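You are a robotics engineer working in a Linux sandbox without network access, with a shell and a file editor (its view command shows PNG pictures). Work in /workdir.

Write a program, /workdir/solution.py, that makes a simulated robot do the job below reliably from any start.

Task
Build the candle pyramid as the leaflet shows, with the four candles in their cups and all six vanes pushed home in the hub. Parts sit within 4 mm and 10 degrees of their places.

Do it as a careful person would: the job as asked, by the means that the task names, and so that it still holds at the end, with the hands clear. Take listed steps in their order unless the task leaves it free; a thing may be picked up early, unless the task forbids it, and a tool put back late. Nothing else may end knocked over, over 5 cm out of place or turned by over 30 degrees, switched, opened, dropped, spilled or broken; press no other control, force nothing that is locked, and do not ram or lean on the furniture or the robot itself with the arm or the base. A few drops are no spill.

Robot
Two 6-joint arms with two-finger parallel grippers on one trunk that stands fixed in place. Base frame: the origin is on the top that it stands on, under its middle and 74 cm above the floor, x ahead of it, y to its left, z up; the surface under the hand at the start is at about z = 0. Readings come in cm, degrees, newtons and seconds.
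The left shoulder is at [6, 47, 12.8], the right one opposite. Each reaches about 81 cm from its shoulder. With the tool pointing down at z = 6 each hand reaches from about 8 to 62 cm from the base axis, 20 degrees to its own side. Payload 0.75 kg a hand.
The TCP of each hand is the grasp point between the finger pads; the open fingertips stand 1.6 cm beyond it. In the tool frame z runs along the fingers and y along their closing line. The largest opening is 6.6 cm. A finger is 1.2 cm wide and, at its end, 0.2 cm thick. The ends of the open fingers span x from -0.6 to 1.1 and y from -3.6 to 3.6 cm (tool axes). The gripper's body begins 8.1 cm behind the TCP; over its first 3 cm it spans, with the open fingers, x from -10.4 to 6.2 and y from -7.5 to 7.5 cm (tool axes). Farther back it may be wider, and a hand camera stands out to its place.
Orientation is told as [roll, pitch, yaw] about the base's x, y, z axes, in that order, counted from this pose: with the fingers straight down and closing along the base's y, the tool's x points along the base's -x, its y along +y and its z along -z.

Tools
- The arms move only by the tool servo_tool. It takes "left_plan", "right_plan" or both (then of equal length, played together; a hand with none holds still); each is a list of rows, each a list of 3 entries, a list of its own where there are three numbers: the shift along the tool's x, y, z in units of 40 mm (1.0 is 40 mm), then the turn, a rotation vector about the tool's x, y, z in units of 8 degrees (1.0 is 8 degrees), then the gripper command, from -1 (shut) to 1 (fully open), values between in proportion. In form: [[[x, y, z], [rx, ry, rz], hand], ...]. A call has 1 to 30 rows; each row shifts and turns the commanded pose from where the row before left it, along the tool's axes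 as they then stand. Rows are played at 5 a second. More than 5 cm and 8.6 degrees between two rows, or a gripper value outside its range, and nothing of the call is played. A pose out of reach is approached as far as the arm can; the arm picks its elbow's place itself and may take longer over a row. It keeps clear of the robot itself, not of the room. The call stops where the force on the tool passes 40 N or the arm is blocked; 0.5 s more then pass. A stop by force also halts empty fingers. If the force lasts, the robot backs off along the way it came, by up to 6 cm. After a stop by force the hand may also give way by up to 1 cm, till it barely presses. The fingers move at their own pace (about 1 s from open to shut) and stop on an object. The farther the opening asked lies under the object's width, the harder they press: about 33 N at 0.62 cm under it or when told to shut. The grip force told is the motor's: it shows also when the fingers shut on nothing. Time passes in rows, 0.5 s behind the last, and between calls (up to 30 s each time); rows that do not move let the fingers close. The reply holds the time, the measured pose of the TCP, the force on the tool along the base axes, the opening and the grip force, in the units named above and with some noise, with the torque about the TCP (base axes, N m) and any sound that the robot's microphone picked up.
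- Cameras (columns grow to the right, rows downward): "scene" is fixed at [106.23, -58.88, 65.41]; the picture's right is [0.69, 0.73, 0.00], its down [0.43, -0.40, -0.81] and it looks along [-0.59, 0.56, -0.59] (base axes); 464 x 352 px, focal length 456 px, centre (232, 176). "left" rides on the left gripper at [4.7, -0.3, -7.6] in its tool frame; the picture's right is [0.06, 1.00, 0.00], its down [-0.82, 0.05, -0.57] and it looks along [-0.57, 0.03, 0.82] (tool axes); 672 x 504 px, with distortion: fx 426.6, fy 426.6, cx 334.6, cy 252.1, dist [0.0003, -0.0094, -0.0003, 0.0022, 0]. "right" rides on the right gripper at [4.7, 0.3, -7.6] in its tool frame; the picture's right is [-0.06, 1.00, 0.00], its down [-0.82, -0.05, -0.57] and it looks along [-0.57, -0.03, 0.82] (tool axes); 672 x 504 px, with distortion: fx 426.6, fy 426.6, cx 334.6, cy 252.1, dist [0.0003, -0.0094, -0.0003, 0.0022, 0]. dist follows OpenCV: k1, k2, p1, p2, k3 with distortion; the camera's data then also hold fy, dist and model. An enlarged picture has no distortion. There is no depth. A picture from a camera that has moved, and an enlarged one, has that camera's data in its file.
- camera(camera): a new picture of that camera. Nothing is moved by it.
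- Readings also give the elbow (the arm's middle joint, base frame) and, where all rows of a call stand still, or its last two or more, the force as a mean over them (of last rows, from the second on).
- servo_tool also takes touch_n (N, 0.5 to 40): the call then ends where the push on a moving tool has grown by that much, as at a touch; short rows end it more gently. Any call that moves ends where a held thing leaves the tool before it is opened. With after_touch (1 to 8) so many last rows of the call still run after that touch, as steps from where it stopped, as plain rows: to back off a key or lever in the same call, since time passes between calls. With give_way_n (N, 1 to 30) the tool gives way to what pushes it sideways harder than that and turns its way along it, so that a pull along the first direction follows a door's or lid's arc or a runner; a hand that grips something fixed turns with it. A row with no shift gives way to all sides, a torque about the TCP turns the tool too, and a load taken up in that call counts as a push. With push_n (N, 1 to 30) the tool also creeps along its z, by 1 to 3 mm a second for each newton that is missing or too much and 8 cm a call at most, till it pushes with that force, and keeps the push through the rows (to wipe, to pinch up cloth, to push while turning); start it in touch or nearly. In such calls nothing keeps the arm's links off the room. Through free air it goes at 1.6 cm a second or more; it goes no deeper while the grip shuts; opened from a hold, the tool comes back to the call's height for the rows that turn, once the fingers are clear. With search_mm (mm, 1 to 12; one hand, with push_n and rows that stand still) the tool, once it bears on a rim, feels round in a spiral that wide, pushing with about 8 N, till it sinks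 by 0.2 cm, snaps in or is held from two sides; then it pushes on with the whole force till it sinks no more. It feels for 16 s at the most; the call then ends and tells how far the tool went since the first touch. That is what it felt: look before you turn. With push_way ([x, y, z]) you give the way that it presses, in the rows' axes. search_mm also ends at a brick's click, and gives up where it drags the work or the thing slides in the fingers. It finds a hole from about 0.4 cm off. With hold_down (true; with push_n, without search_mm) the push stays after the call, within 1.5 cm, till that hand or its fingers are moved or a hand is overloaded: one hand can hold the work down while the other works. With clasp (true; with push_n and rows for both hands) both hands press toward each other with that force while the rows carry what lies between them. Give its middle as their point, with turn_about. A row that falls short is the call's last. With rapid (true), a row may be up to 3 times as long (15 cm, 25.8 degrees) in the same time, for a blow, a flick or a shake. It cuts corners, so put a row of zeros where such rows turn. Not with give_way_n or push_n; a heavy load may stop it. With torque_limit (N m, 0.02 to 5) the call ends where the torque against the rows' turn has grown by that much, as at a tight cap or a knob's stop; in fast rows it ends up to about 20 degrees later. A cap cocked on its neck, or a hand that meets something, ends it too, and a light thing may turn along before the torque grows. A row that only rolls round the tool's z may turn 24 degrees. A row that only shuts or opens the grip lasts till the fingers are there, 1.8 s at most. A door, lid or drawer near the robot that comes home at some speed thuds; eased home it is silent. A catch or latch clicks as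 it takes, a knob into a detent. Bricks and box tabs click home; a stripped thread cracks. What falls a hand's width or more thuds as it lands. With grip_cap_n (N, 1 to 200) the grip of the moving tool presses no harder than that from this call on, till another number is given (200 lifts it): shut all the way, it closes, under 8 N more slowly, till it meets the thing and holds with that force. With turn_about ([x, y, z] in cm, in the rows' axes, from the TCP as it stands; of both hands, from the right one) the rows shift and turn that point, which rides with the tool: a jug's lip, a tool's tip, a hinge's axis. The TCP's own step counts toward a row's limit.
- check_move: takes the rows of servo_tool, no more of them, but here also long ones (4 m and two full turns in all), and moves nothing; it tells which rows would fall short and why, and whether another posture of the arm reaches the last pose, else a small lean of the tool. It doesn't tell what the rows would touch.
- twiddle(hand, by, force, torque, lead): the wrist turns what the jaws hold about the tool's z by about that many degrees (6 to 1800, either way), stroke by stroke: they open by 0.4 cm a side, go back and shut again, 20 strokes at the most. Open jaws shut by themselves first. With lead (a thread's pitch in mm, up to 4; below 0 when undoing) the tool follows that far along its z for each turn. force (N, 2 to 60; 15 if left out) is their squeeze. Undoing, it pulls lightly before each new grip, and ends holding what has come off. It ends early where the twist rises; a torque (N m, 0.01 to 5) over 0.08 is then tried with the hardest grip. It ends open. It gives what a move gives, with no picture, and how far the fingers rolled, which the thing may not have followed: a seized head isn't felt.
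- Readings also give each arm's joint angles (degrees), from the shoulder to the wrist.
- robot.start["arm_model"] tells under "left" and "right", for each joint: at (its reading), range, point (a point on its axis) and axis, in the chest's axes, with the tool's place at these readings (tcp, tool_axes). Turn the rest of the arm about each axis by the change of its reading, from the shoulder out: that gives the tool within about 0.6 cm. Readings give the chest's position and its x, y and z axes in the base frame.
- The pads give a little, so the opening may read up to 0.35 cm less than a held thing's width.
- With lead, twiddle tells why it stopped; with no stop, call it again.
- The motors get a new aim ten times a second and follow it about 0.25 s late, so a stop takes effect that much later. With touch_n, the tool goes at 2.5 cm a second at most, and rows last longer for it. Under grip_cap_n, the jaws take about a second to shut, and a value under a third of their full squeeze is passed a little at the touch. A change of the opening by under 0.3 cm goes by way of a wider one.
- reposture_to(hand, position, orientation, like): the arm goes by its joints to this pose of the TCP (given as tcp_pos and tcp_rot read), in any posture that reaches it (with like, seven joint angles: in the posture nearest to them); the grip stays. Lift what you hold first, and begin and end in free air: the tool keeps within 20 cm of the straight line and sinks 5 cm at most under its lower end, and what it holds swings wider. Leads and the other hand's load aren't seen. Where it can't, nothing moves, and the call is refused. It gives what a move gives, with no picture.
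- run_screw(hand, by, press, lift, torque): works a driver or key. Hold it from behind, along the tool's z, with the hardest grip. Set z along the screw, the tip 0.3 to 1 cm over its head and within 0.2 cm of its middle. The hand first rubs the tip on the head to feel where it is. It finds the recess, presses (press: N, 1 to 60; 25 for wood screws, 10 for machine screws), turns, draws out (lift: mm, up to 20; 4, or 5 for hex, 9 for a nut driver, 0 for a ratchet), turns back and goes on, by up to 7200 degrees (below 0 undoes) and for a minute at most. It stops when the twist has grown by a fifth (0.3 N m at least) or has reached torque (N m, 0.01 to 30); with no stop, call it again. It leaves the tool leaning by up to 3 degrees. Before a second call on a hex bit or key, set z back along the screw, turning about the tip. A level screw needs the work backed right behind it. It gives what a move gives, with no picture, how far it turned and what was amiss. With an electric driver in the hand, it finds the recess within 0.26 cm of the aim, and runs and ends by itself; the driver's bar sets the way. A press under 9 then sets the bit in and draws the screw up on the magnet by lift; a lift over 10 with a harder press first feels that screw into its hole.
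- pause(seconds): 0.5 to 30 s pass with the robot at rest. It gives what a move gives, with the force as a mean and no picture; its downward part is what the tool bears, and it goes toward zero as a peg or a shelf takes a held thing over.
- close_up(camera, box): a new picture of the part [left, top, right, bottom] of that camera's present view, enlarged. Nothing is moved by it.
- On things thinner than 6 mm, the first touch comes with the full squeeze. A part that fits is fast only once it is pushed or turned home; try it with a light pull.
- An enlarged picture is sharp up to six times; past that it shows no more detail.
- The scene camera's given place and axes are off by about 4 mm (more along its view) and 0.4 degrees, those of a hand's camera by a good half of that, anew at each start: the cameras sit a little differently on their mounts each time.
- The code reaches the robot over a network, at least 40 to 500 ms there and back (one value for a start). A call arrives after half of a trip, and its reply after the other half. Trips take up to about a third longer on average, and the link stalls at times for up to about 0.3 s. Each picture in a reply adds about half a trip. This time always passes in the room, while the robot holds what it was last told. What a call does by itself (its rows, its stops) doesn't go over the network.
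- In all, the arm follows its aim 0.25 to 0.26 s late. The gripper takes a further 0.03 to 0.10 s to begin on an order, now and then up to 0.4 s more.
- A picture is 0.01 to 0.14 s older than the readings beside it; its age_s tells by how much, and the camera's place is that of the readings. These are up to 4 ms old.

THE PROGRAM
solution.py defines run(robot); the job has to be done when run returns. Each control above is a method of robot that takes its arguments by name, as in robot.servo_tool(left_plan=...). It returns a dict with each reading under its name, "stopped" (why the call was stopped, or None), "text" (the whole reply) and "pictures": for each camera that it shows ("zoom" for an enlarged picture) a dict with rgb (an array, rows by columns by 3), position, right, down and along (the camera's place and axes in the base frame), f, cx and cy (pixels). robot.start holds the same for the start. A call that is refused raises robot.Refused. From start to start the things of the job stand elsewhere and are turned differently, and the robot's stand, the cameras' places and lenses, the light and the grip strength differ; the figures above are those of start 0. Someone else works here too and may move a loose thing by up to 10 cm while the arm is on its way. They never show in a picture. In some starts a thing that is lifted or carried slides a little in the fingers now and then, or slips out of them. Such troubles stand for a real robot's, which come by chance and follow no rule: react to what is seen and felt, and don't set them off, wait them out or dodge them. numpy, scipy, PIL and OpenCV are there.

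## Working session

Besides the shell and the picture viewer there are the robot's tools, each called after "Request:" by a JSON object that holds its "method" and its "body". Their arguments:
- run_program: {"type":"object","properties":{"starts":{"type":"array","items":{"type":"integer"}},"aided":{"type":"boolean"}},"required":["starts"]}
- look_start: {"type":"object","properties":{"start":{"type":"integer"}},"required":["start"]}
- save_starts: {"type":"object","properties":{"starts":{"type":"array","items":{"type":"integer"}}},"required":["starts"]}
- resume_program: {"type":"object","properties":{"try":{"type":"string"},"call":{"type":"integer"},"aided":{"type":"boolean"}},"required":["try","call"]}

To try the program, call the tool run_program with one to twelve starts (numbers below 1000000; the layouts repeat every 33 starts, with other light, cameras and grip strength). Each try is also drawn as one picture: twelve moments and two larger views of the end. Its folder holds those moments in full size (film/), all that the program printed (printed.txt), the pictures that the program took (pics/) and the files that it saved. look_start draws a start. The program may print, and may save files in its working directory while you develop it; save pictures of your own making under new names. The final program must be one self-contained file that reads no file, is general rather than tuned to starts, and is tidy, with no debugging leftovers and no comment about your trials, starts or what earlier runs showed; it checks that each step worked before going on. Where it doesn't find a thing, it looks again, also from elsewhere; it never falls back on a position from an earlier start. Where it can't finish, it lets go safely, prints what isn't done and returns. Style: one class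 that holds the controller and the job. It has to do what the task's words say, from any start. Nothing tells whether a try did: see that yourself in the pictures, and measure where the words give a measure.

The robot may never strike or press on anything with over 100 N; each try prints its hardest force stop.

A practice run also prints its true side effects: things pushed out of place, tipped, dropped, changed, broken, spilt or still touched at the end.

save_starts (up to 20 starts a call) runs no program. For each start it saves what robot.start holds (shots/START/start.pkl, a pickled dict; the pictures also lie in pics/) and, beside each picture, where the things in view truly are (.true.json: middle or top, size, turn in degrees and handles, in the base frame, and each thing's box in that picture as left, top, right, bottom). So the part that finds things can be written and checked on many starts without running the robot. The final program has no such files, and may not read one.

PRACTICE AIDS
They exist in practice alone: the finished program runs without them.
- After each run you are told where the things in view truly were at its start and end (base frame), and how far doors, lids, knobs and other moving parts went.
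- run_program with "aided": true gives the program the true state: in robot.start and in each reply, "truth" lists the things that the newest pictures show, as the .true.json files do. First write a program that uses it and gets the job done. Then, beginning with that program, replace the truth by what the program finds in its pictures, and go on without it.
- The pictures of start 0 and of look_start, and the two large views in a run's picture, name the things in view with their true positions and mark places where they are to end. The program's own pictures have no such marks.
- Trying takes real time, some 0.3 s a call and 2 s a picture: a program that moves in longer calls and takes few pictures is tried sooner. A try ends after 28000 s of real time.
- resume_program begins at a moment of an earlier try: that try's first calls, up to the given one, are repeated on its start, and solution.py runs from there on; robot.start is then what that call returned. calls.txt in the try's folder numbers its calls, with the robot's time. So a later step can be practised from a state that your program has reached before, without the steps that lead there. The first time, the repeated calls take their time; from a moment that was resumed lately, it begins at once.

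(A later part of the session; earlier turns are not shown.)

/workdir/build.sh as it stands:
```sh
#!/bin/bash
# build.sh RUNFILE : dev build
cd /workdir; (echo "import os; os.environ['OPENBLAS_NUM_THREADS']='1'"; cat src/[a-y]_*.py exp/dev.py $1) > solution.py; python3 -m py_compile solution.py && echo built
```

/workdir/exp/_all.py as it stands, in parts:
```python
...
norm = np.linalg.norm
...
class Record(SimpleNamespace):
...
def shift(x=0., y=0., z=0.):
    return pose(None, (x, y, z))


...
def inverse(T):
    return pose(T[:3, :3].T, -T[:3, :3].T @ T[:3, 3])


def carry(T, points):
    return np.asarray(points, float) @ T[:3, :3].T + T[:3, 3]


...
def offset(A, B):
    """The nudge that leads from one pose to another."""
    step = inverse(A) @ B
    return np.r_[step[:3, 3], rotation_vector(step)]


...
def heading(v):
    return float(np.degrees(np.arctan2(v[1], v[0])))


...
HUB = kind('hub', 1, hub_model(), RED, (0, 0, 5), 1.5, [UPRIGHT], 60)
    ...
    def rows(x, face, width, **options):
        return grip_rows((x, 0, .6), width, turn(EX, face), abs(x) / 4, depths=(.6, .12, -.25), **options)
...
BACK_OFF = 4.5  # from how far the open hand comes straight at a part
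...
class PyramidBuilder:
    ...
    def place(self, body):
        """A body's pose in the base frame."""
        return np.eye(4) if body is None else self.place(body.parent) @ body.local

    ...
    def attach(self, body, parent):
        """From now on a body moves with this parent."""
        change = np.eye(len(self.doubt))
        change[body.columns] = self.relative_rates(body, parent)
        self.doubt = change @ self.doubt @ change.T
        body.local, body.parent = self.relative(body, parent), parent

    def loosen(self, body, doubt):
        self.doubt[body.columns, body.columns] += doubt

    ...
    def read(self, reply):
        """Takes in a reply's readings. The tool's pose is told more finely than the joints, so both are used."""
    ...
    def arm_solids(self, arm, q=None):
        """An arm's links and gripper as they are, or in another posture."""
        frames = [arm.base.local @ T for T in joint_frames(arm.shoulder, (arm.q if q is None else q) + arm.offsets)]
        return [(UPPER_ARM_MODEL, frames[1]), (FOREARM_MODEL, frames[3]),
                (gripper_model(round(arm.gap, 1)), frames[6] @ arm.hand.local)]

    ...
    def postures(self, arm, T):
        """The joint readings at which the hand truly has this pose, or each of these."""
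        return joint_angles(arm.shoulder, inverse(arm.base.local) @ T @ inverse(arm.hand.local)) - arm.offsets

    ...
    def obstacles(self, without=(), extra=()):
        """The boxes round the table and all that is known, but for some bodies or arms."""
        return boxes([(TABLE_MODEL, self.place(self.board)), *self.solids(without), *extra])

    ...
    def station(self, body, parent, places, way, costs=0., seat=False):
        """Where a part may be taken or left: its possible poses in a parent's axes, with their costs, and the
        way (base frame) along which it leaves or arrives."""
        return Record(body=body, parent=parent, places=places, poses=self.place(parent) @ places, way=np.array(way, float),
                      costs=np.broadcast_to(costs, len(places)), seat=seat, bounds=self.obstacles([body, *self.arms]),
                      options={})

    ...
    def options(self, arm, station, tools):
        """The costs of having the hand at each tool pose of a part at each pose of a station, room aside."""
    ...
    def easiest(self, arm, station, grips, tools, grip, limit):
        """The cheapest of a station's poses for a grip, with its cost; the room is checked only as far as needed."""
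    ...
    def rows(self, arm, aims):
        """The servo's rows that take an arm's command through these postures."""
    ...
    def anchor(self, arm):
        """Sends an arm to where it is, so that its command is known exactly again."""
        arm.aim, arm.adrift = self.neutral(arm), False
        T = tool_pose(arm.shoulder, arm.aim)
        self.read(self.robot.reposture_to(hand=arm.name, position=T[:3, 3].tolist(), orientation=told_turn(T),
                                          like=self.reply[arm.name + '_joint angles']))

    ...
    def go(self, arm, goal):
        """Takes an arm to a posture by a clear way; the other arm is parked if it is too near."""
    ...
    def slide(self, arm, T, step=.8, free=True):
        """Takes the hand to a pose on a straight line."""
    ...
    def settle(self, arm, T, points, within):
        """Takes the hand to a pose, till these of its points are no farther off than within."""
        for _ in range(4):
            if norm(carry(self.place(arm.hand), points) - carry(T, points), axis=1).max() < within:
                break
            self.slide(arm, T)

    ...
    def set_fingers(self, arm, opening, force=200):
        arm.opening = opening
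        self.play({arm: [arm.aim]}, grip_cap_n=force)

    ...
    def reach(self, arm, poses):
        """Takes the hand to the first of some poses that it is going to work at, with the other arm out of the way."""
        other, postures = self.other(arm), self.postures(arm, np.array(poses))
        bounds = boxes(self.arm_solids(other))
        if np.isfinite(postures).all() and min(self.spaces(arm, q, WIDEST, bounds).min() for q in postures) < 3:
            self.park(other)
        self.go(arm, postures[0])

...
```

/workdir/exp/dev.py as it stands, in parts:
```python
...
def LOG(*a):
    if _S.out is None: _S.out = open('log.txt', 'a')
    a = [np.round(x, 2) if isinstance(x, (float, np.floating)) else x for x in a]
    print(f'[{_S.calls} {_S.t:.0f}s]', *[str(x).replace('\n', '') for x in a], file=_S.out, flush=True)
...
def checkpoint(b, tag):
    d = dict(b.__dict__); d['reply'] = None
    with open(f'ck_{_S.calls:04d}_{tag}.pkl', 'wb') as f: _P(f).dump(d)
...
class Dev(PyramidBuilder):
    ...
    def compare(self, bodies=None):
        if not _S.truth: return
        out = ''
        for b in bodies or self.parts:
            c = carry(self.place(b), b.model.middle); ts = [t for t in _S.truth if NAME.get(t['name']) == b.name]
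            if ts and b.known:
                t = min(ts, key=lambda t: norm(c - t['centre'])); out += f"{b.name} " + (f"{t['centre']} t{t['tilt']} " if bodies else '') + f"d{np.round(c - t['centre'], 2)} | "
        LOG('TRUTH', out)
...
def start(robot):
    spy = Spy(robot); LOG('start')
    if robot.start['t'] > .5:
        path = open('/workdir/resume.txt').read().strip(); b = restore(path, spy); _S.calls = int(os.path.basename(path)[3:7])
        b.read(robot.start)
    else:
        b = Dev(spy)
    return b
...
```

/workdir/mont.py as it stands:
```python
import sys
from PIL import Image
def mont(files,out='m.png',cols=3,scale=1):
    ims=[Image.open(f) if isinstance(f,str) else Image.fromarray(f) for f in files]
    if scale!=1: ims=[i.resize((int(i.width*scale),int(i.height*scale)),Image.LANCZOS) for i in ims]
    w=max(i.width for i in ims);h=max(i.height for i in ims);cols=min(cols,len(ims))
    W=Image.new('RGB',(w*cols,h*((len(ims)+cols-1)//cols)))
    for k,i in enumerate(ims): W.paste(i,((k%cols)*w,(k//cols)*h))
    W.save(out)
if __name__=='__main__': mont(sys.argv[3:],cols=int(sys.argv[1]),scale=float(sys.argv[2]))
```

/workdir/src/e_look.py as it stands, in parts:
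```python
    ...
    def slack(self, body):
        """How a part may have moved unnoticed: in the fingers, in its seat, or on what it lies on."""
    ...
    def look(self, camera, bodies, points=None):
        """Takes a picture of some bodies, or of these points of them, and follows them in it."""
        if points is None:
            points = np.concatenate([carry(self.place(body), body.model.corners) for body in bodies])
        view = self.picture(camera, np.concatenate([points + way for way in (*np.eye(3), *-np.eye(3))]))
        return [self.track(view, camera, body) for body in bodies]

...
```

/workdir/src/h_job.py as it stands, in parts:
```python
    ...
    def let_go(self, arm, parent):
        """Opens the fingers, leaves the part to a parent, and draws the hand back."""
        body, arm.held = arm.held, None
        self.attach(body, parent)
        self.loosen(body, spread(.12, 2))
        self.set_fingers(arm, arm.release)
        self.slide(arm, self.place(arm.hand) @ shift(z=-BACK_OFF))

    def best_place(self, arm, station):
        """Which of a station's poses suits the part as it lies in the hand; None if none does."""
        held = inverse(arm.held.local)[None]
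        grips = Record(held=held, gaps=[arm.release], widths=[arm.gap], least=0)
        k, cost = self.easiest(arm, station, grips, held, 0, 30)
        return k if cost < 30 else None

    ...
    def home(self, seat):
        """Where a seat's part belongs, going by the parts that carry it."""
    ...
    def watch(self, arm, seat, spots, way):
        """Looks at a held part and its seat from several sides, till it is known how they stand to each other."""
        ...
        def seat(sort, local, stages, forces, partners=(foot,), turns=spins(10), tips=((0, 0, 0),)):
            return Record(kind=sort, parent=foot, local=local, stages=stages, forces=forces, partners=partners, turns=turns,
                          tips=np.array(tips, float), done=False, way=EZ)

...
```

Request:
{"method": "resume_program", "body": {"try": "019_start0", "call": 164, "aided": true}}

```text
start 0: the program ran to its end; ended at 370 s after 62 calls; force stops 0; side effects: none; picture: runs/021_start0/film.png
truly, at the start (base frame, cm): pyramid foot middle [48.0, -2.0, 2.9], turned 90.0 degrees; tree turntable middle [62.0, -19.8, 3.8], turned 80.0 degrees; turned post middle [53.2, -33.5, 2.2], turned 29.0 degrees; turned post middle [58.2, -33.4, 2.2], turned 29.0 degrees; pyramid yoke middle [64.5, 5.7, 2.0], turned 121.0 degrees; brass shaft middle [47.2, -29.0, 2.6], turned -180.0 degrees; small beeswax candle middle [40.3, -38.1, 4.3], turned 90.0 degrees; small beeswax candle middle [40.2, -33.3, 4.3], turned 90.0 degrees; small beeswax candle middle [40.2, -28.5, 4.3], turned 90.0 degrees; small beeswax candle middle [40.2, -23.7, 4.3], turned 90.0 degrees; vane hub middle [40.6, -16.6, 4.4], turned 90.0 degrees; pyramid vane middle [44.1, 11.5, 2.1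], turned 90.0 degrees; pyramid vane middle [44.1, 17.7, 2.1], turned 90.0 degrees; pyramid vane middle [44.0, 23.9, 2.1], turned 90.0 degrees; pyramid vane middle [44.0, 30.1, 2.1], turned 90.0 degrees; pyramid vane middle [58.1, 17.8, 2.1], turned 90.0 degrees
truly, at the end (base frame, cm): pyramid foot middle [48.0, -2.0, 2.9], turned 90.0 degrees; tree turntable middle [48.0, -2.0, 5.4], turned 70.0 degrees; turned post middle [48.0, 4.2, 10.0], turned 21.0 degrees; turned post middle [48.1, -8.2, 10.0], turned 121.0 degrees; pyramid yoke middle [48.0, -1.9, 16.1], turned 91.0 degrees; brass shaft middle [48.0, -2.0, 11.5], turned 73.0 degrees; small beeswax candle middle [40.3, -38.1, 4.3], turned 90.0 degrees; small beeswax candle middle [40.2, -33.3, 4.3], turned 90.0 degrees; small beeswax candle middle [40.2, -28.5, 4.3], turned 90.0 degrees; small beeswax candle middle [40.2, -23.7, 4.3], turned 90.0 degrees; vane hub middle [48.0, -2.0, 20.6], turned 166.0 degrees; pyramid vane middle [44.1, 11.5, 2.1], turned 90.0 degrees; pyramid vane middle [44.3, -17.1, 2.0], turned 5.0 degrees; pyramid vane middle [44.0, 23.9, 2.1], turned 90.0 degrees; pyramid vane middle [44.0, 30.1, 2.1], turned 90.0 degrees; pyramid vane middle [58.1, 17.8, 2.1], turned 90.0 degrees
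```

```bash
cd /workdir; grep -v "^\[[0-9 ]*s\] [0-5] .*None" runs/021_start0/log.txt | cut -c1-200 | awk '!/\] [0-5] -?[0-9]+ \[/ || (++n%6==0)'; ls runs/021_start0/ov | tr '\n' ' '
```

```text
[0 0s] start
[164 0s] plan hub right 0.92 True
[167 268s]   look right f427 hub+.70/z2.1/s.6
[168 268s]   look scene f2554 hub+.84/z1.7/s.6
[170 272s] gripped hub 1.47 1.55 32.9
[172 274s]   look right f427 hub+.75/z1.0/s.5
[174 280s]   look right f427 yoke+.74/z1.8/s1.0 hub+.71/z.3/s.5
[175 280s]   look scene f2345 shaf+.96/z1.1/s.8 yoke+.92/z2.2/s.8 hub+.80/z4.4/s.5
[177 285s]   look left f634 shaf+.78/z2.0/s.5 yoke+.88/z1.8/s.7 hub+.82/z1.7/s.5
[179 290s]   look left f635 shaf+.93/z1.3/s.7 yoke+.97/z2.6/s.8 hub+.82/z2.0/s.5
[181 293s]   look left f658 shaf+.93/z1.3/s.7 yoke+.91/z1.8/s.9 hub+.80/z2.1/s.5
[181 293s] doubt [0.04 0.04 0.03]
[181 293s] TRUTH shaft [48.0, -2.0, 11.5] t0 d[ 0.05 -0.21 -0.08] | yoke [48.0, -2.0, 16.1] t0 d[ 0.01 -0.17  0.14] | hub [48.2, -2.0, 24.3] t0 d[-0.03 -0.11  0.15] | 
[183 296s] peck 2.2 [[-0.07 -0.13  1.21]] [10.2, 10.7, 2.9]
[184 298s] down [[-0.06 -0.17  0.01]] [8.3, 9.1, 4.2]
[185 298s]   look right f427 yoke+.94/z1.6/s.5 hub+.72/z.7/s.5
[186 298s]   look scene f2398 shaf?.85/z1.3/s.3 yoke+.90/z3.3/s.8 hub+.73/z2.0/s.5
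[188 302s]   look left f812 shaf+.84/z.9/s.5 yoke+.93/z1.4/s.9 hub+.80/z1.7/s.5
[190 305s]   look left f1009 shaf+.89/z.7/s.5 yoke+.94/z1.3/s.9 hub+.76/z1.5/s.5
[190 305s] doubt [0.04 0.03 0.03]
[190 305s] TRUTH shaft [48.1, -2.1, 11.5] t0 d[-0.02 -0.15 -0.07] | yoke [48.0, -2.0, 16.1] t0 d[ 0.02 -0.17  0.14] | hub [48.1, -2.1, 20.6] t0 d[-0.05 -0.15  0.14] | 
[190 305s] in [[-0.09 -0.08  0.01]]
[193 309s]   look scene f1722 shaf+.89/z.6/s.4 yoke+.87/z1.7/s.8 hub+.84/z.7/s.6
[194 309s]   look left f1031 shaf+.90/z1.1/s.4 yoke+.91/z2.5/s.9 hub+.84/z2.1/s.6
[194 309s] left [-0.01  0.02 -0.01 -0.01  0.01 -0.01]
[194 309s] TRUTH hub [48.0, -2.0, 20.6] t0 d[-0.06 -0.17  0.12] | shaft [48.0, -2.0, 11.5] t0 d[ 0.09 -0.25 -0.07] | 
[194 309s] 2 -130 [47.22 23.79  2.11] ('left', np.float64(1.38))
[197 323s]   look left f427 vane+.86/z.4/s.8
[198 323s]   look scene f2737 vane+.87/z1.2/s.9
[201 328s] gripped vane 1.27 1.4 32.8
[203 330s]   look left f427 vane+.78/z.8/s.7
[206 342s]   look left f427 hub?.80/z.3/s.8 vane+.93/z.4/s.7
[207 342s]   look scene f2393 hub+.84/z.9/s.5 vane+.88/z2.2/s.9
[209 347s]   look right f604 hub+.83/z2.4/s.3 vane+.93/z1.4/s.7
[211 351s]   look right f778 hub+.78/z1.6/s.3 vane+.82/z1.1/s.8
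[213 354s]   look right f979 hub+.84/z1.3/s.3 vane+.82/z1.2/s.8
[213 354s] doubt [0.04 0.04 0.04]
[213 354s] TRUTH hub [48.0, -2.1, 20.6] t0 d[-0.03 -0.13  0.14] | vane [42.5, -8.5, 21.9] t82 d[-0.12 -0.22  0.14] | 
[215 358s] peck 1.3 [[ 0.68 -0.25 -0.21]] [12.0, -13.7, 4.5]
[216 359s] down [[ 0.33 -0.18 -0.12]] [3.2, -4.8, -1.3]
[217 359s]   look left f427 hub-.23/z1.1/s.5 vane+.96/z.7/s.4
[218 359s]   look scene f2401 hub+.21>.76/z5.2/s.6 vane+.87/z3.2/s.9
[220 362s]   look right f976 hub+.77/z2.4/s.3 vane+.82/z1.5/s.8
[222 365s]   look right f781 hub+.77/z1.7/s.3 vane+.84/z1.9/s.8
[222 365s] doubt [0.03 0.04 0.04]
[222 365s] TRUTH hub [49.1, -1.2, 20.6] t6 d[-0.11 -0.21  0.24] | vane [44.1, -6.6, 21.6] t83 d[-0.03 -0.08  0.18] | 
[222 365s] in [[ 1.23 -0.43 -0.26]]
[223 367s] TEXT servo_tool None heard: thud
[225 369s]   look scene f2396 hub+.24>.88/z4.8/s.5 vane-.30/z1.4/s1.0
[226 369s]   look right f875 hub+.82/z2.7/s.5 vane-.18/z2.5/s.8
[226 369s] left [ 1.21 -0.47 -0.38  0.03  0.09 -0.02]
[226 369s] TRUTH hub [48.0, -2.0, 20.6] t0 d[ 0.07 -0.09  0.15] | vane [44.3, -17.1, 2.0] t96 d[-1.45  9.98 19.09] | shaft [48.0, -2.0, 11.5] t0 d[ 0.09 -0.25 -0.07] | yoke [48.0, -1.9, 16.1] t0 d[ 0.
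0167_right.jpg 0168_scene.jpg 0172_right.jpg 0174_right.jpg 0175_scene.jpg 0177_left.jpg 0179_left.jpg 0181_left.jpg 0185_right.jpg 0186_scene.jpg 0188_left.jpg 0190_left.jpg 0193_scene.jpg 0194_left.jpg 0197_left.jpg 0198_scene.jpg 0203_left.jpg 0206_left.jpg 0207_scene.jpg 0209_right.jpg 0211_right.jpg 0213_right.jpg 0217_left.jpg 0218_scene.jpg 0220_right.jpg 0222_right.jpg 0225_scene.jpg 0226_right.jpg 
```

```bash
cd /workdir; python3 mont.py 3 .9 runs/021_start0/ov/02{06,07,13,17,18,22}_*
```

```text
(no output)
```

View /workdir/m.png

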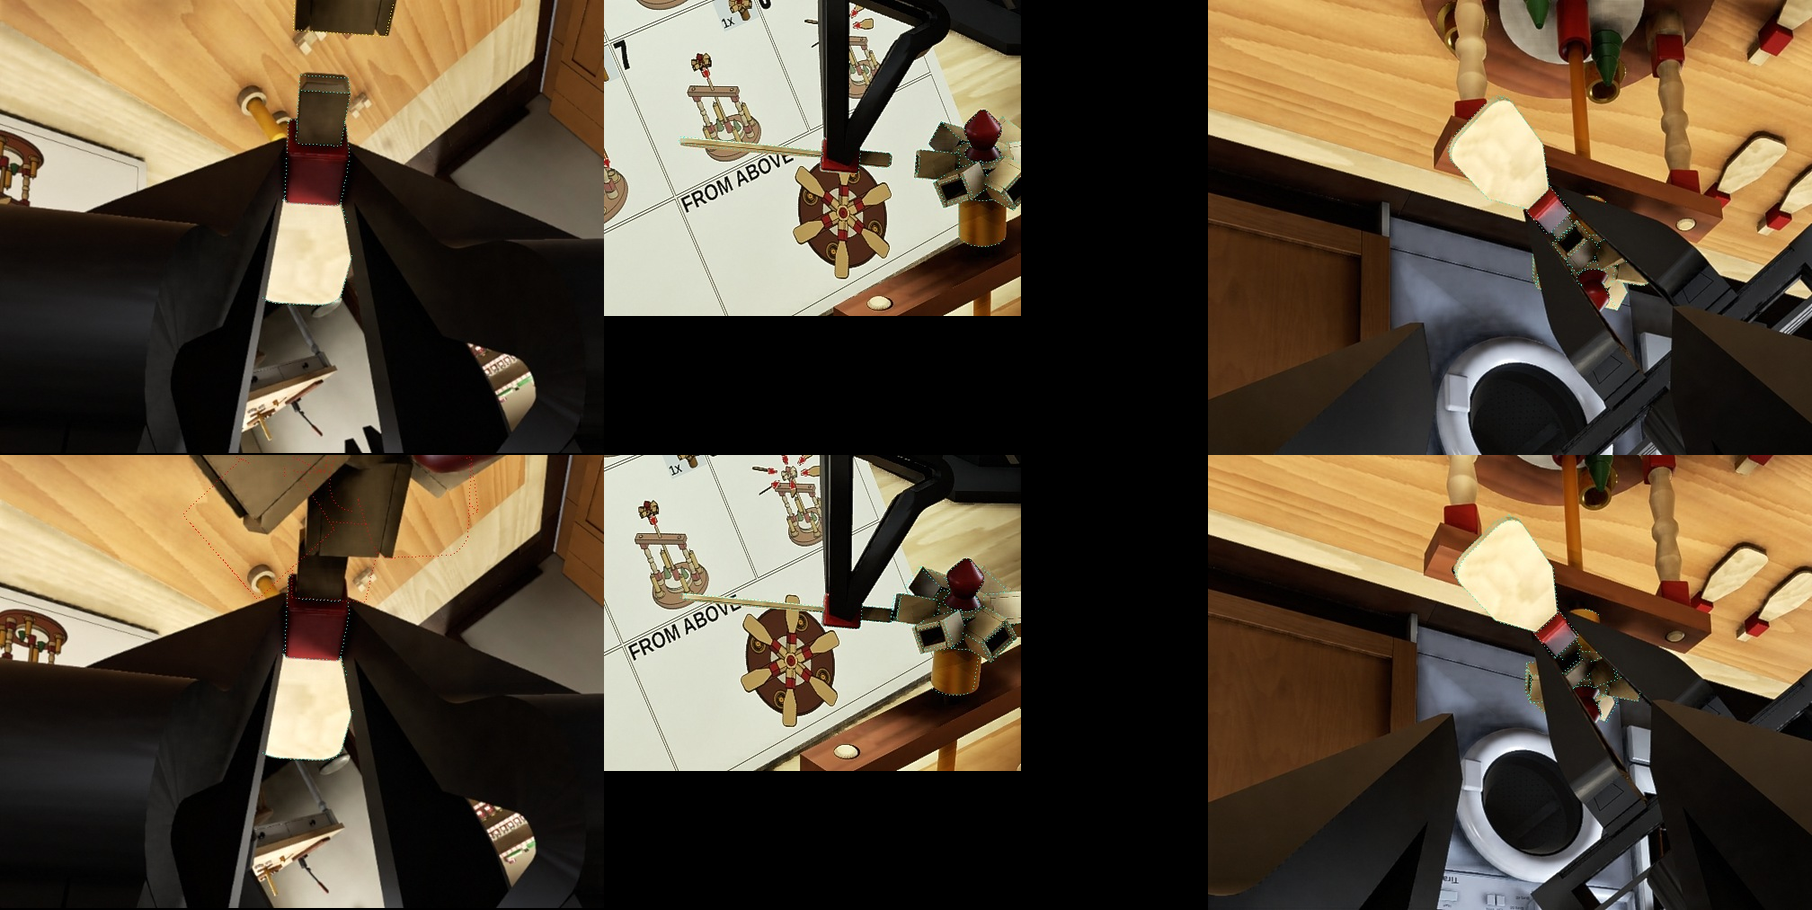

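```bash
cd /workdir; ls runs/021_start0/ck*; cat > exp/run3.py <<'E'
def run(robot):
    b = start(robot)
    try:
        hub = b.parts[10]; seat = b.seat; arm = b.left; body = arm.held; station = b.goal
        spin_ = station.places[b.best_place(arm, station)]; spin_ = inverse(b.home(seat)) @ spin_
        way = lambda: b.home(seat)[:3, 0]
        hand = lambda h: shift(*way() * h) @ b.home(seat) @ spin_ @ inverse(body.local)
        tips = lambda: carry(b.place(body) @ inverse(spin_), seat.tips)
        def miss():
            return np.r_[(carry(inverse(b.home(seat)), tips()) - seat.tips)[0], np.degrees(offset(b.home(seat), b.place(body) @ inverse(spin_))[3:])]
        def see():
            b.loosen(hub, b.slack(hub)); pts = np.r_[tips() + 5, tips() - 5]
            for c in (b.scene, b.right.camera, arm.camera): b.look(c, [hub, body], pts)
            LOG('seen', miss(), 'hub', b.place(hub)[:3, 3], heading(b.place(hub)[:3, 0]), b.reply['left_contact_force']); b.compare([hub, body])
        b.reach(arm, [hand(2.6), hand(0)])
        b.watch(arm, seat, tips(), way())
        for attempt in range(4):
            for k in range(8):
                b.slide(arm, hand(1.55)); m = miss(); LOG('hover', m)
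                if norm(m[1:3]) < .07 and m[0] < 1.7: break
            if attempt == 0: see(); continue
            b.slide(arm, hand(1.), .3, free=False); LOG('peck', miss()); see()
            if miss()[0] < 1.17: break
        for h in (.6, .2, -.1, -.4):
            b.slide(arm, hand(max(h, miss()[0] - .6)), .3, free=False); LOG('push', h, miss()); see()
        checkpoint(b, 'pushed')
        b.let_go(arm, hub); body.seat = seat; see()
        b.compare([hub, body, b.parts[5], b.parts[4], b.parts[0]]); checkpoint(b, 'left')
    except Exception:
        LOG(' // '.join(l.strip() for l in traceback.format_exc().split('\n') if '~~' not in l and '^^' not in l)[-700:]); print('FAILED')
E
echo /workdir/runs/021_start0/ck_0203_vanetaken.pkl > resume.txt; ./build.sh exp/run3.py
```

```text
runs/021_start0/ck_0194_hub.pkl
runs/021_start0/ck_0203_vanetaken.pkl
built
```

Request:
{"method": "resume_program", "body": {"try": "021_start0", "call": 203, "aided": true}}

```text
start 0: the program ran to its end; ended at 392 s after 54 calls; force stops 0; side effects: none; picture: runs/022_start0/film.png
truly, at the start (base frame, cm): pyramid foot middle [48.0, -2.0, 2.9], turned 90.0 degrees; tree turntable middle [62.0, -19.8, 3.8], turned 80.0 degrees; turned post middle [53.2, -33.5, 2.2], turned 29.0 degrees; turned post middle [58.2, -33.4, 2.2], turned 29.0 degrees; pyramid yoke middle [64.5, 5.7, 2.0], turned 121.0 degrees; brass shaft middle [47.2, -29.0, 2.6], turned -180.0 degrees; small beeswax candle middle [40.3, -38.1, 4.3], turned 90.0 degrees; small beeswax candle middle [40.2, -33.3, 4.3], turned 90.0 degrees; small beeswax candle middle [40.2, -28.5, 4.3], turned 90.0 degrees; small beeswax candle middle [40.2, -23.7, 4.3], turned 90.0 degrees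; vane hub middle [40.6, -16.6, 4.4], turned 90.0 degrees; pyramid vane middle [44.1, 11.5, 2.1], turned 90.0 degrees; pyramid vane middle [44.1, 17.7, 2.1], turned 90.0 degrees; pyramid vane middle [44.0, 23.9, 2.1], turned 90.0 degrees; pyramid vane middle [44.0, 30.1, 2.1], turned 90.0 degrees; pyramid vane middle [58.1, 17.8, 2.1], turned 90.0 degrees
truly, at the end (base frame, cm): pyramid foot middle [48.0, -2.0, 2.9], turned 90.0 degrees; tree turntable middle [48.0, -2.0, 5.4], turned 71.0 degrees; turned post middle [48.0, 4.2, 10.0], turned 21.0 degrees; turned post middle [48.0, -8.2, 10.0], turned 121.0 degrees; pyramid yoke middle [48.1, -2.0, 16.1], turned 90.0 degrees; brass shaft middle [48.0, -2.0, 11.5], turned 74.0 degrees; small beeswax candle middle [40.3, -38.1, 4.3], turned 90.0 degrees; small beeswax candle middle [40.2, -33.3, 4.3], turned 90.0 degrees; small beeswax candle middle [40.2, -28.5, 4.3], turned 90.0 degrees; small beeswax candle middle [40.2, -23.7, 4.3], turned 90.0 degrees; vane hub middle [48.0, -2.0, 20.6], turned 168.0 degrees; pyramid vane middle [44.1, 11.5, 2.1], turned 90.0 degrees; pyramid vane middle [43.9, -6.4, 21.1], turned 138.0 degrees; pyramid vane middle [44.0, 23.9, 2.1], turned 90.0 degrees; pyramid vane middle [44.0, 30.1, 2.1], turned 90.0 degrees; pyramid vane middle [58.1, 17.8, 2.1], turned 90.0 degrees
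```

```bash
cd /workdir; grep -v "  look" runs/022_start0/log.txt | cut -c1-170;  python3 mont.py 3 .9 $(ls runs/022_start0/ov/* | tail -6)
```

```text
[0 0s] start
[211 352s] doubt [0.03 0.04 0.03]
[211 352s] TRUTH hub [48.0, -2.1, 20.6] t0 d[-0.08 -0.08  0.11] | vane [42.4, -8.5, 22.0] t82 d[-0.11 -0.18  0.12] | 
[212 354s] hover [ 1.58 -0.01 -0.02 -0.04  0.16 -0.45]
[215 354s] seen [ 1.6  -0.   -0.04  0.22  0.28  0.3 ] hub [47.95 -2.17 17.73] 109.24 [-9.2, 9.2, -4.0]
[215 354s] TRUTH hub [48.0, -2.1, 20.6] t0 d[-0.06 -0.09  0.13] | vane [43.2, -7.8, 21.8] t82 d[-0.15 -0.14  0.1 ] | 
[216 357s] hover [ 1.63 -0.03 -0.07 -0.19  0.18 -0.19]
[217 358s] hover [ 1.58 -0.21 -0.29 -0.34  0.01 -0.32]
[218 359s] hover [ 1.65  0.17  0.24  0.38 -0.12  0.07]
[219 360s] hover [ 1.44 -0.55 -0.69 -1.    0.21 -0.02]
[220 361s] hover [ 1.66  0.16  0.37  0.32 -0.11 -0.23]
[221 362s] hover [ 1.54 -0.15 -0.29 -0.21  0.03  0.19]
[222 363s] hover [1.56 0.04 0.06 0.   0.11 0.02]
[223 364s] hover [ 1.59 -0.02 -0.01 -0.15 -0.04 -0.04]
[224 365s] peck [ 0.91 -0.04 -0.08 -0.25  0.   -0.06]
[227 365s] seen [ 1.33 -0.11 -0.14 -0.34  0.55 -0.4 ] hub [48.24 -1.9  17.74] 109.44 [12.6, -12.7, 4.5]
[227 365s] TRUTH hub [48.3, -1.8, 20.6] t1 d[-0.06 -0.09  0.14] | vane [43.6, -7.2, 21.7] t82 d[-0.13 -0.21  0.07] | 
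[228 368s] hover [ 1.49 -0.11  0.01 -0.03 -0.06  0.14]
[229 369s] hover [ 1.52  0.13 -0.06  0.23 -0.03 -0.08]
[230 370s] hover [ 1.46 -0.1  -0.21 -0.3   0.07  0.42]
[231 371s] hover [ 1.59  0.28  0.55  0.43 -0.09 -0.21]
[232 372s] hover [ 1.38  0.04 -0.01  0.04  0.3  -0.1 ]
[233 373s] peck [ 0.99  0.03 -0.08 -0.   -0.1  -0.19]
[236 373s] seen [ 0.63  0.04 -0.09  0.39 -0.5  -0.07] hub [47.97 -2.09 17.81] 109.42 [12.9, -12.5, 5.5]
[236 373s] TRUTH hub [48.0, -2.1, 20.6] t0 d[-0.02 -0.01  0.21] | vane [43.8, -6.9, 21.8] t82 d[-0.05 -0.26  0.09] | 
[237 376s] push 0.6 [ 0.48 -0.05 -0.06  0.18 -0.11  0.14]
[240 376s] seen [ 0.47 -0.02  0.   -0.18  0.2   0.31] hub [48.02 -2.15 17.73] 109.15 [-9.2, 10.4, -4.7]
[240 376s] TRUTH hub [48.0, -2.1, 20.6] t0 d[ 0.01 -0.05  0.13] | vane [43.9, -6.8, 21.7] t82 d[-0.08 -0.21  0.12] | 
[241 379s] push 0.2 [ 0.3  -0.05 -0.09 -0.14 -0.12 -0.08]
[244 379s] seen [ 0.36 -0.05 -0.04  0.46 -0.71 -0.94] hub [48.06 -1.98 17.71] 110.42 [8.9, -9.5, 2.7]
[244 379s] TRUTH hub [48.1, -2.0, 20.6] t0 d[-0.03 -0.01  0.11] | vane [44.1, -6.6, 21.6] t82 d[-0.13 -0.22  0.14] | 
[245 382s] push -0.1 [-0.01 -0.03  0.05  0.14 -0.09 -0.37]
[248 382s] seen [ 0.07 -0.04  0.01 -0.32  1.1   0.4 ] hub [48.15 -1.99 17.73] 109.03 [-9.6, 11.0, -5.0]
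[248 382s] TRUTH hub [48.2, -1.9, 20.6] t1 d[-0.04 -0.08  0.13] | vane [44.3, -6.4, 21.6] t82 d[-0.07 -0.15  0.14] | 
[249 385s] push -0.4 [-0.29 -0.13  0.09 -0.16  0.13 -0.02]
[252 385s] seen [ 0.12 -0.03 -0.06 -0.28  1.04  0.05] hub [48.29 -1.62 17.73] 108.48 [13.1, -12.2, 4.8]
[252 385s] TRUTH hub [48.3, -1.5, 20.6] t1 d[ 0.01 -0.07  0.13] | vane [44.4, -6.0, 21.7] t82 d[-0.07 -0.14  0.07] | 
[257 390s] seen [ 0.13  0.    0.05  0.66  4.58 -2.91] hub [47.97 -2.   17.72] 107.75 [3.2, -4.0, -1.1]
[257 390s] TRUTH hub [48.0, -2.0, 20.6] t1 d[-0.08 -0.06  0.11] | vane [43.9, -6.4, 21.1] t89 d[-0.13 -0.17  0.14] | 
[257 390s] TRUTH hub [48.0, -2.0, 20.6] t1 d[-0.08 -0.06  0.11] | vane [43.9, -6.4, 21.1] t89 d[-0.13 -0.17  0.14] | shaft [48.0, -2.0, 11.5] t0 d[ 0.08 -0.26 -0.07] | yo
```

View /workdir/m.png

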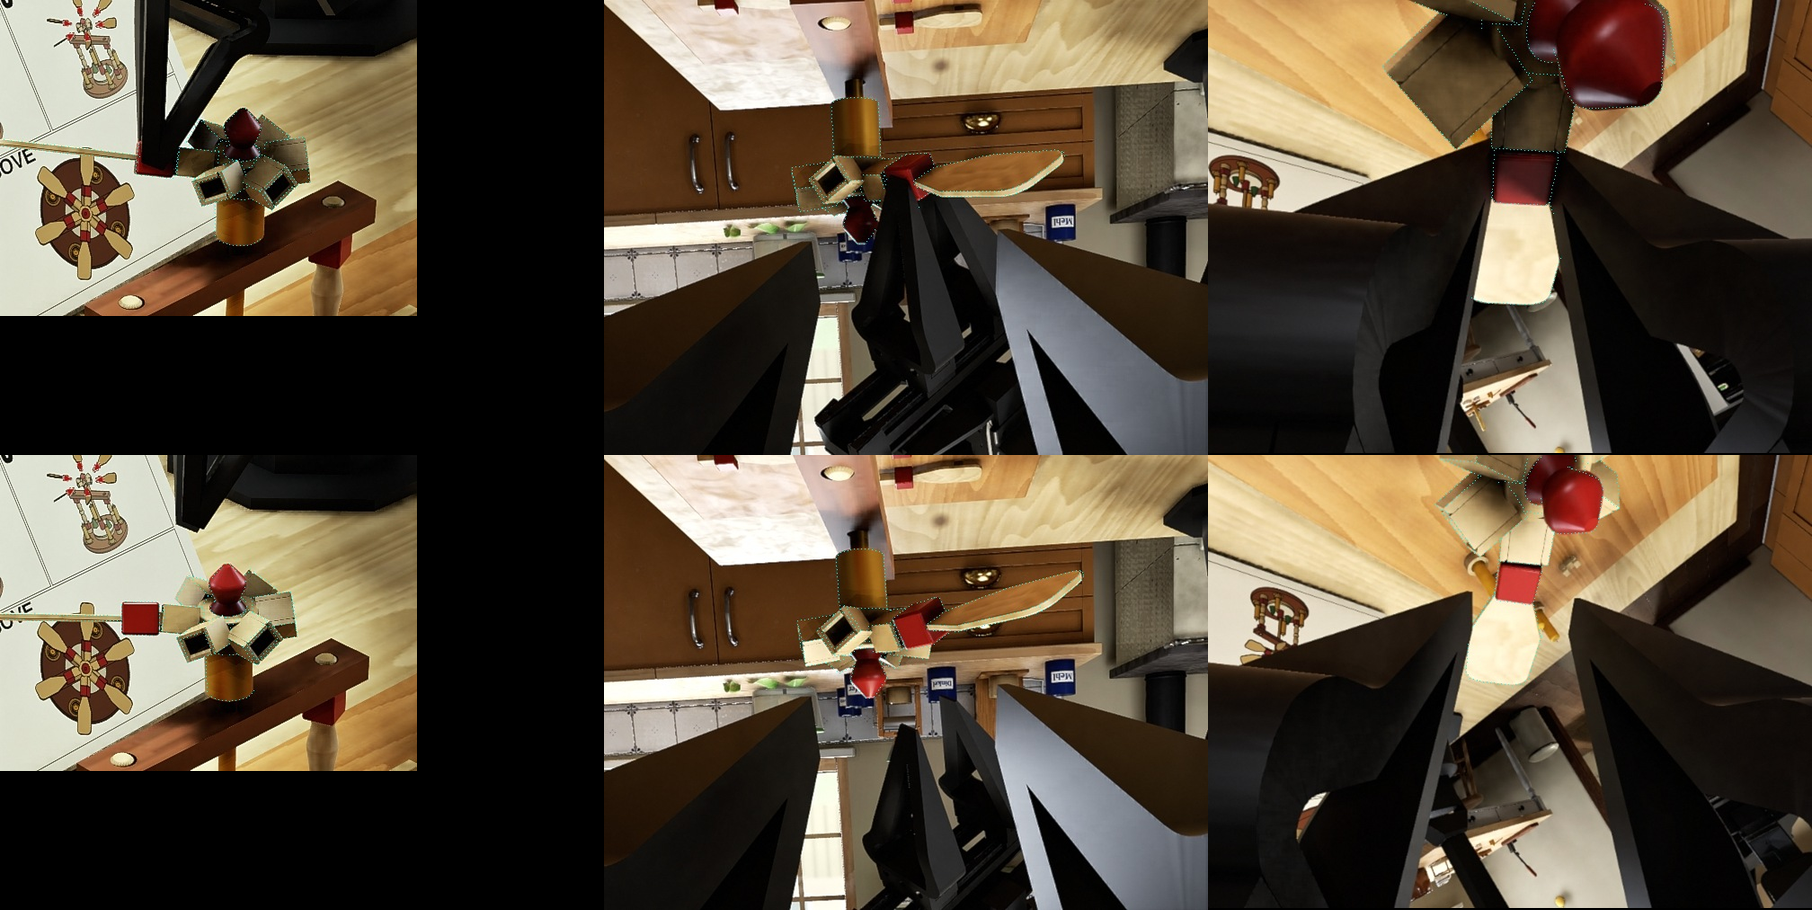

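```bash
cd /workdir; ls runs/022_start0/ck*; cat > exp/run3.py <<'E'
def run(robot):
    b = start(robot)
    try:
        hub = b.parts[10]; seat = b.seat; arm = b.left; body = arm.held; R = b.right
        spin_ = min(seat.turns, key=lambda T: norm(offset(b.home(seat) @ T, b.place(body))))
        way = lambda: b.home(seat)[:3, 0]
        hand = lambda h: shift(*way() * h) @ b.home(seat) @ spin_ @ inverse(body.local)
        tips = lambda: carry(b.place(body) @ inverse(spin_), seat.tips)
        def miss():
            return np.r_[(carry(inverse(b.home(seat)), tips()) - seat.tips)[0], np.degrees(offset(b.home(seat), b.place(body) @ inverse(spin_))[3:])]
        def see():
            b.loosen(hub, b.slack(hub)); b.loosen(body, b.slack(body) / 4); pts = np.r_[tips() + 5, tips() - 5]
            for c in (b.scene, b.right.camera, arm.camera): b.look(c, [hub, body], pts)
            LOG('seen', miss(), 'hub', b.place(hub)[:3, 3], heading(b.place(hub)[:3, 0]), b.reply['left_contact_force'], b.reply['right_contact_force']); b.compare([hub, body])
        if R.gap > 3:
            st = b.station(hub, hub, HUB.alike, (0, 0, .1)); st.bounds = b.obstacles([hub, R]); g = HUB.grips
            costs = b.options(R, st, g.poses).costs[0] + g.costs; best = (9, None)
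            for i in np.argsort(costs):
                if costs[i] > best[0]: break
                c = b.easiest(R, st, g, g.poses, i, 9)[1] + g.costs[i] + (g.widths[i] < 2) * 3
                if c < best[0]: best = c, i
            i = best[1]; T = b.place(hub) @ g.poses[i]; LOG('hold', best, g.widths[i], T[:3, 2], T[:3, 1], way())
            R.opening = g.gaps[i]; b.go(R, b.postures(R, T @ shift(z=-BACK_OFF))); see()
            T = b.place(hub) @ g.poses[i]; b.slide(R, T); b.settle(R, T, np.array([(.4, 0, 1.7)]), .15)
            b.set_fingers(R, 0); LOG(R.gap); see(); checkpoint(b, 'held')
        for n in (3, 6, 12):
            row = b.rows(arm, [arm.aim])
            r = b.read(b.robot.servo_tool(left_plan=row * 12, push_n=n, push_way=(-way() @ b.place(arm.hand)[:3, :3]).tolist()))
            LOG(n, r['left_contact_force'], r['right_contact_force'], arm.q - arm.aim); see()
        checkpoint(b, 'pressed')
        b.anchor(arm); see(); b.let_go(arm, hub); body.seat = seat; see()
    except Exception:
        LOG(' // '.join(l.strip() for l in traceback.format_exc().split('\n') if '~~' not in l and '^^' not in l)[-700:]); print('FAILED')
E
echo /workdir/runs/022_start0/ck_0252_pushed.pkl > resume.txt; ./build.sh exp/run3.py
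```

```text
runs/022_start0/ck_0252_pushed.pkl
runs/022_start0/ck_0257_left.pkl
built
```

Request:
{"method": "resume_program", "body": {"try": "022_start0", "call": 252, "aided": true}}

```text
start 0: the program ran to its end; ended at 412 s after 21 calls; force stops 0; side effects: none; picture: runs/023_start0/film.png
truly, at the start (base frame, cm): pyramid foot middle [48.0, -2.0, 2.9], turned 90.0 degrees; tree turntable middle [62.0, -19.8, 3.8], turned 80.0 degrees; turned post middle [53.2, -33.5, 2.2], turned 29.0 degrees; turned post middle [58.2, -33.4, 2.2], turned 29.0 degrees; pyramid yoke middle [64.5, 5.7, 2.0], turned 121.0 degrees; brass shaft middle [47.2, -29.0, 2.6], turned -180.0 degrees; small beeswax candle middle [40.3, -38.1, 4.3], turned 90.0 degrees; small beeswax candle middle [40.2, -33.3, 4.3], turned 90.0 degrees; small beeswax candle middle [40.2, -28.5, 4.3], turned 90.0 degrees; small beeswax candle middle [40.2, -23.7, 4.3], turned 90.0 degrees; vane hub middle [40.6, -16.6, 4.4], turned 90.0 degrees; pyramid vane middle [44.1, 11.5, 2.1], turned 90.0 degrees; pyramid vane middle [44.1, 17.7, 2.1], turned 90.0 degrees; pyramid vane middle [44.0, 23.9, 2.1], turned 90.0 degrees; pyramid vane middle [44.0, 30.1, 2.1], turned 90.0 degrees; pyramid vane middle [58.1, 17.8, 2.1], turned 90.0 degrees
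truly, at the end (base frame, cm): pyramid foot middle [48.7, -0.8, 2.9], turned 84.0 degrees; tree turntable middle [50.0, -0.6, 6.7], turned 65.0 degrees; turned post middle [52.2, 5.8, 10.1], turned 14.0 degrees; turned post middle [50.4, -6.5, 10.2], turned 115.0 degrees; pyramid yoke middle [53.9, 0.1, 15.9], turned 81.0 degrees; brass shaft middle [51.9, -0.2, 11.1], turned 45.0 degrees; small beeswax candle middle [40.3, -38.1, 4.3], turned 90.0 degrees; small beeswax candle middle [40.2, -33.3, 4.3], turned 90.0 degrees; small beeswax candle middle [40.2, -28.5, 4.3], turned 90.0 degrees; small beeswax candle middle [40.2, -23.7, 4.3], turned 90.0 degrees; vane hub middle [55.6, 0.4, 19.4], turned 63.0 degrees; pyramid vane middle [44.1, 11.5, 2.1], turned 90.0 degrees; pyramid vane middle [50.2, -1.7, 7.0], turned -143.0 degrees; pyramid vane middle [44.0, 23.9, 2.1], turned 90.0 degrees; pyramid vane middle [44.0, 30.1, 2.1], turned 90.0 degrees; pyramid vane middle [58.1, 17.8, 2.1], turned 90.0 degrees
```

```bash
cd /workdir; cut -c1-200 runs/023_start0/log.txt;  python3 mont.py 3 .7 $(ls runs/023_start0/ov/* | head -6 | tail -6)
```

```text
[0 0s] start
[253 390s] 3 [9.4, -13.0, 5.5] [-0.5, -0.3, 0.0] [ 0.61 -0.08  3.93 -1.63 -0.96  2.94]
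[254 390s]   look scene f2412 hub+.25>.78/z4.6/s.5 vane+.95/z1.5/s.9
[255 390s]   look right f744 hub+.78/z.7/s.4 vane+.77/z2.7/s.8
[256 390s]   look left f427 hub+.81/z2.7/s.8 vane+.93/z2.4/s.5
[256 390s] seen [ 1.36 -0.18 -0.15  0.53  7.57  1.28] hub [49.23 -0.74 17.65] 103.07 [9.4, -13.0, 5.5] [-0.5, -0.3, 0.0]
[256 390s] TRUTH hub [49.6, -0.1, 20.4] t8 d[-0.15 -0.37  0.23] | vane [44.6, -5.2, 21.9] t81 d[-0.27 -0.41  0.15] | 
[257 395s] 6 [7.2, -10.9, 9.1] [-0.5, 0.4, 0.4] [ 2.86 -0.91  5.88 -3.61 -1.6   6.45]
[258 395s]   look scene f2412 hub+.32>>.84/z3.1/s.6 vane+.95/z1.5/s.9
[259 395s]   look right f778 hub+.77/z1.5/s.5 vane+.78/z1.1/s.8
[260 395s]   look left f427 hub+.78/z2.2/s.8 vane+.91/z2.0/s.6
[260 395s] seen [ 1.44 -0.23 -0.22  3.08 15.48  4.2 ] hub [50.53  0.15 17.43] 95.73 [7.2, -10.9, 9.1] [-0.5, 0.4, 0.4]
[260 395s] TRUTH hub [51.2, 0.8, 20.1] t14 d[-0.2  -0.24  0.26] | vane [45.8, -3.9, 21.8] t81 d[-0.22 -0.33  0.2 ] | 
[261 400s] 12 [-12.1, 6.7, -2.2] [-1.2, 0.3, -0.2] [ 9.25  1.11  6.05 -6.09 -1.11 11.99]
[262 400s]   look scene f2434 hub-.15/z1.2/s.5 vane-.48/z3.3/s.5
[263 400s]   look right f880 hub-.22/z2.4/s.4 vane+.75/z.8/s.4
[264 400s]   look left f427 hub?.30/z1.7/s.3 vane+.93/z1.1/s.3
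[264 400s] seen [-5.22 -0.76  0.42  2.95 17.12  6.01] hub [50.52  0.15 17.43] 95.73 [-12.1, 6.7, -2.2] [-1.2, 0.3, -0.2]
[264 400s] TRUTH hub [55.2, 0.6, 19.6] t23 d[-4.2  -0.04  0.76] | vane [50.7, 0.3, 19.7] t81 d[-0.23 -0.39  0.22] | 
[266 404s]   look scene f2437 hub-.14/z1.5/s.5 vane-.52/z3.0/s.4
[267 404s]   look right f886 hub-.24/z2.2/s.4 vane+.88/z1.1/s.5
[268 404s]   look left f427 hub?.25/z1.1/s.2 vane+.91/z1.3/s.4
[268 404s] seen [-5.57 -0.83  0.26  3.19 16.25  5.34] hub [50.53  0.15 17.43] 95.74 [10.0, -6.0, 3.1] [-0.3, 0.0, 0.2]
[268 404s] TRUTH hub [55.2, 0.5, 19.6] t24 d[-4.2   0.06  0.76] | vane [50.7, 0.3, 19.5] t81 d[-0.04 -0.2   0.17] | 
[271 409s]   look scene f2434 hub-.12/z1.5/s.5 vane-.22/z2.8/s.5
[272 409s]   look right f884 hub-.23/z2.0/s.5 vane-.15/z3.5/s.5
[273 409s]   look left f427 hub-.29/z2.6/s.4 vane-.28/z1.7/s.4
[273 409s] seen [-5.57 -0.83  0.26  3.19 16.25  5.34] hub [50.53  0.15 17.43] 95.74 [8.2, -5.0, 1.1] [-0.6, 0.8, 0.5]
[273 409s] TRUTH hub [55.6, 0.4, 19.4] t25 d[-4.6   0.16  0.96] | vane [50.2, -1.7, 7.0] t97 d[ 0.46  1.8  12.67] | 
```

View /workdir/m.png

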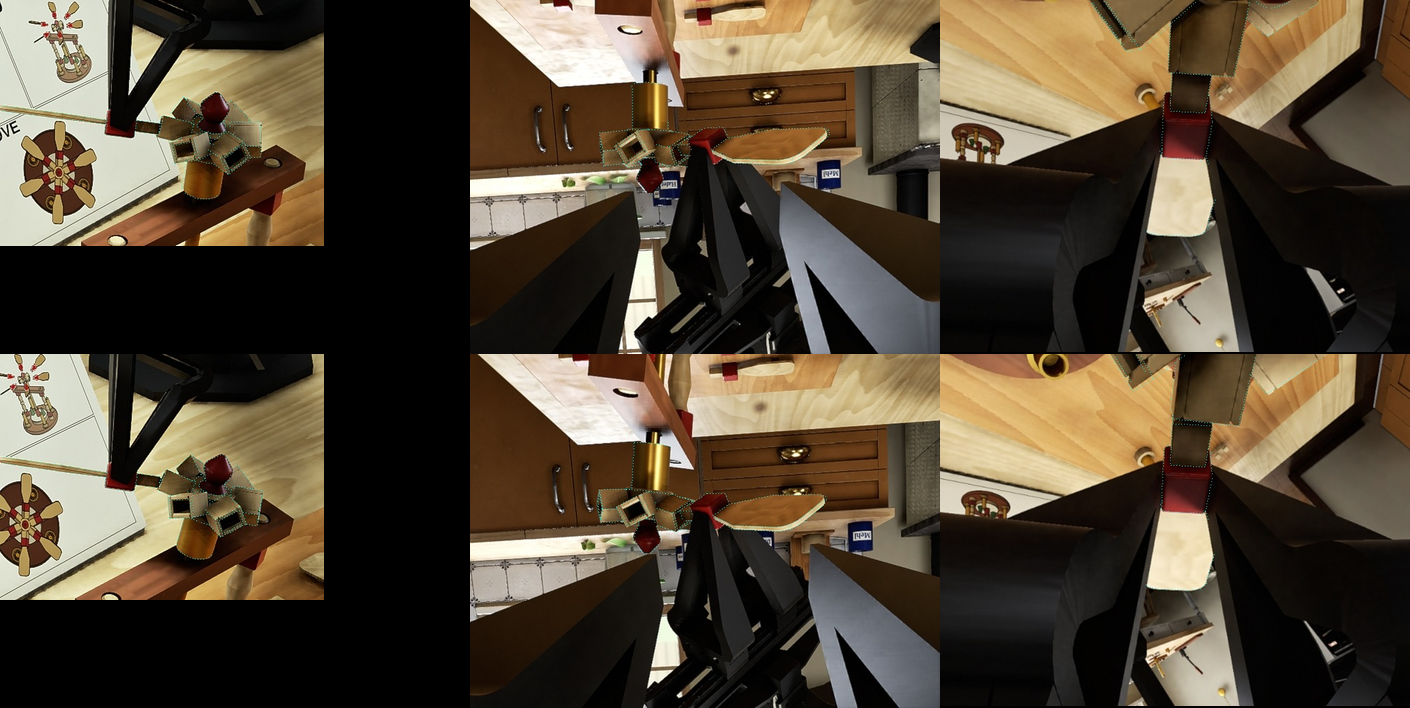

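```bash
cd /workdir; cat > exp/run3.py <<'E'
def run(robot):
    b = start(robot)
    try:
        hub = b.parts[10]; seat = b.seat; arm = b.left; body = arm.held; R = b.right; station = b.goal
        spin_ = station.places[b.best_place(arm, station)]; spin_ = inverse(b.home(seat)) @ spin_
        way = lambda: b.home(seat)[:3, 0]
        hand = lambda h: shift(*way() * h) @ b.home(seat) @ spin_ @ inverse(body.local)
        tips = lambda: carry(b.place(body) @ inverse(spin_), seat.tips)
        def miss():
            return np.r_[(carry(inverse(b.home(seat)), tips()) - seat.tips)[0], np.degrees(offset(b.home(seat), b.place(body) @ inverse(spin_))[3:])]
        def see():
            b.loosen(hub, b.slack(hub) / 4); b.loosen(body, b.slack(body) / 4); pts = np.r_[tips() + 5, tips() - 5]
            for c in (b.scene, b.right.camera, arm.camera): b.look(c, [hub, body], pts)
            LOG('seen', miss(), 'hub', b.place(hub)[:3, 3], heading(b.place(hub)[:3, 0]), b.reply['left_contact_force'], b.reply['right_contact_force']); b.compare([hub, body])
        b.reach(arm, [hand(2.6), hand(0)])
        b.watch(arm, seat, tips(), way())
        st = b.station(hub, hub, HUB.alike, (0, 0, .1)); st.bounds = b.obstacles([hub, R], b.arm_solids(arm, b.postures(arm, hand(0)))); g = HUB.grips
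        costs = b.options(R, st, g.poses).costs[0] + g.costs; best = (19, None)
        for i in np.argsort(costs):
            if costs[i] > best[0]: break
            c = b.easiest(R, st, g, g.poses, i, 19)[1] + g.costs[i] + (g.widths[i] < 2) * 3
            if c < best[0]: best = c, i
        i = best[1]; T = b.place(hub) @ g.poses[i]; LOG('hold', best, g.widths[i], T[:3, 2], T[:3, 1], way())
        R.opening = g.gaps[i]; b.go(R, b.postures(R, T @ shift(z=-BACK_OFF))); see()
        T = b.place(hub) @ g.poses[i]; b.slide(R, T); b.settle(R, T, np.array([(.4, 0, 1.7)]), .15)
        b.set_fingers(R, 0); LOG(R.gap); see(); b.attach(hub, R.hand); checkpoint(b, 'held')
        for attempt in range(8):
            b.slide(arm, hand(1.7)); b.slide(arm, hand(.8), .3, free=False); LOG('peck', miss())
            if miss()[0] < 1.1:
                see()
                if miss()[0] < 1.1: break
        b.slide(arm, hand(-.1), .3, free=False); LOG('push', miss()); see()
        for n in (2, 5, 10):
            row = b.rows(arm, [arm.aim])
            r = b.read(b.robot.servo_tool(left_plan=row * 5, push_n=n, push_way=(-way() @ b.place(arm.hand)[:3, :3]).tolist()))
            LOG(n, r['left_contact_force'], r['right_contact_force'], arm.q - arm.aim); see()
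        b.anchor(arm); see(); b.let_go(arm, hub); body.seat = seat; see()
    except Exception:
        LOG(' // '.join(l.strip() for l in traceback.format_exc().split('\n') if '~~' not in l and '^^' not in l)[-700:]); print('FAILED')
E
echo /workdir/runs/021_start0/ck_0203_vanetaken.pkl > resume.txt; ./build.sh exp/run3.py
```

```text
built
```

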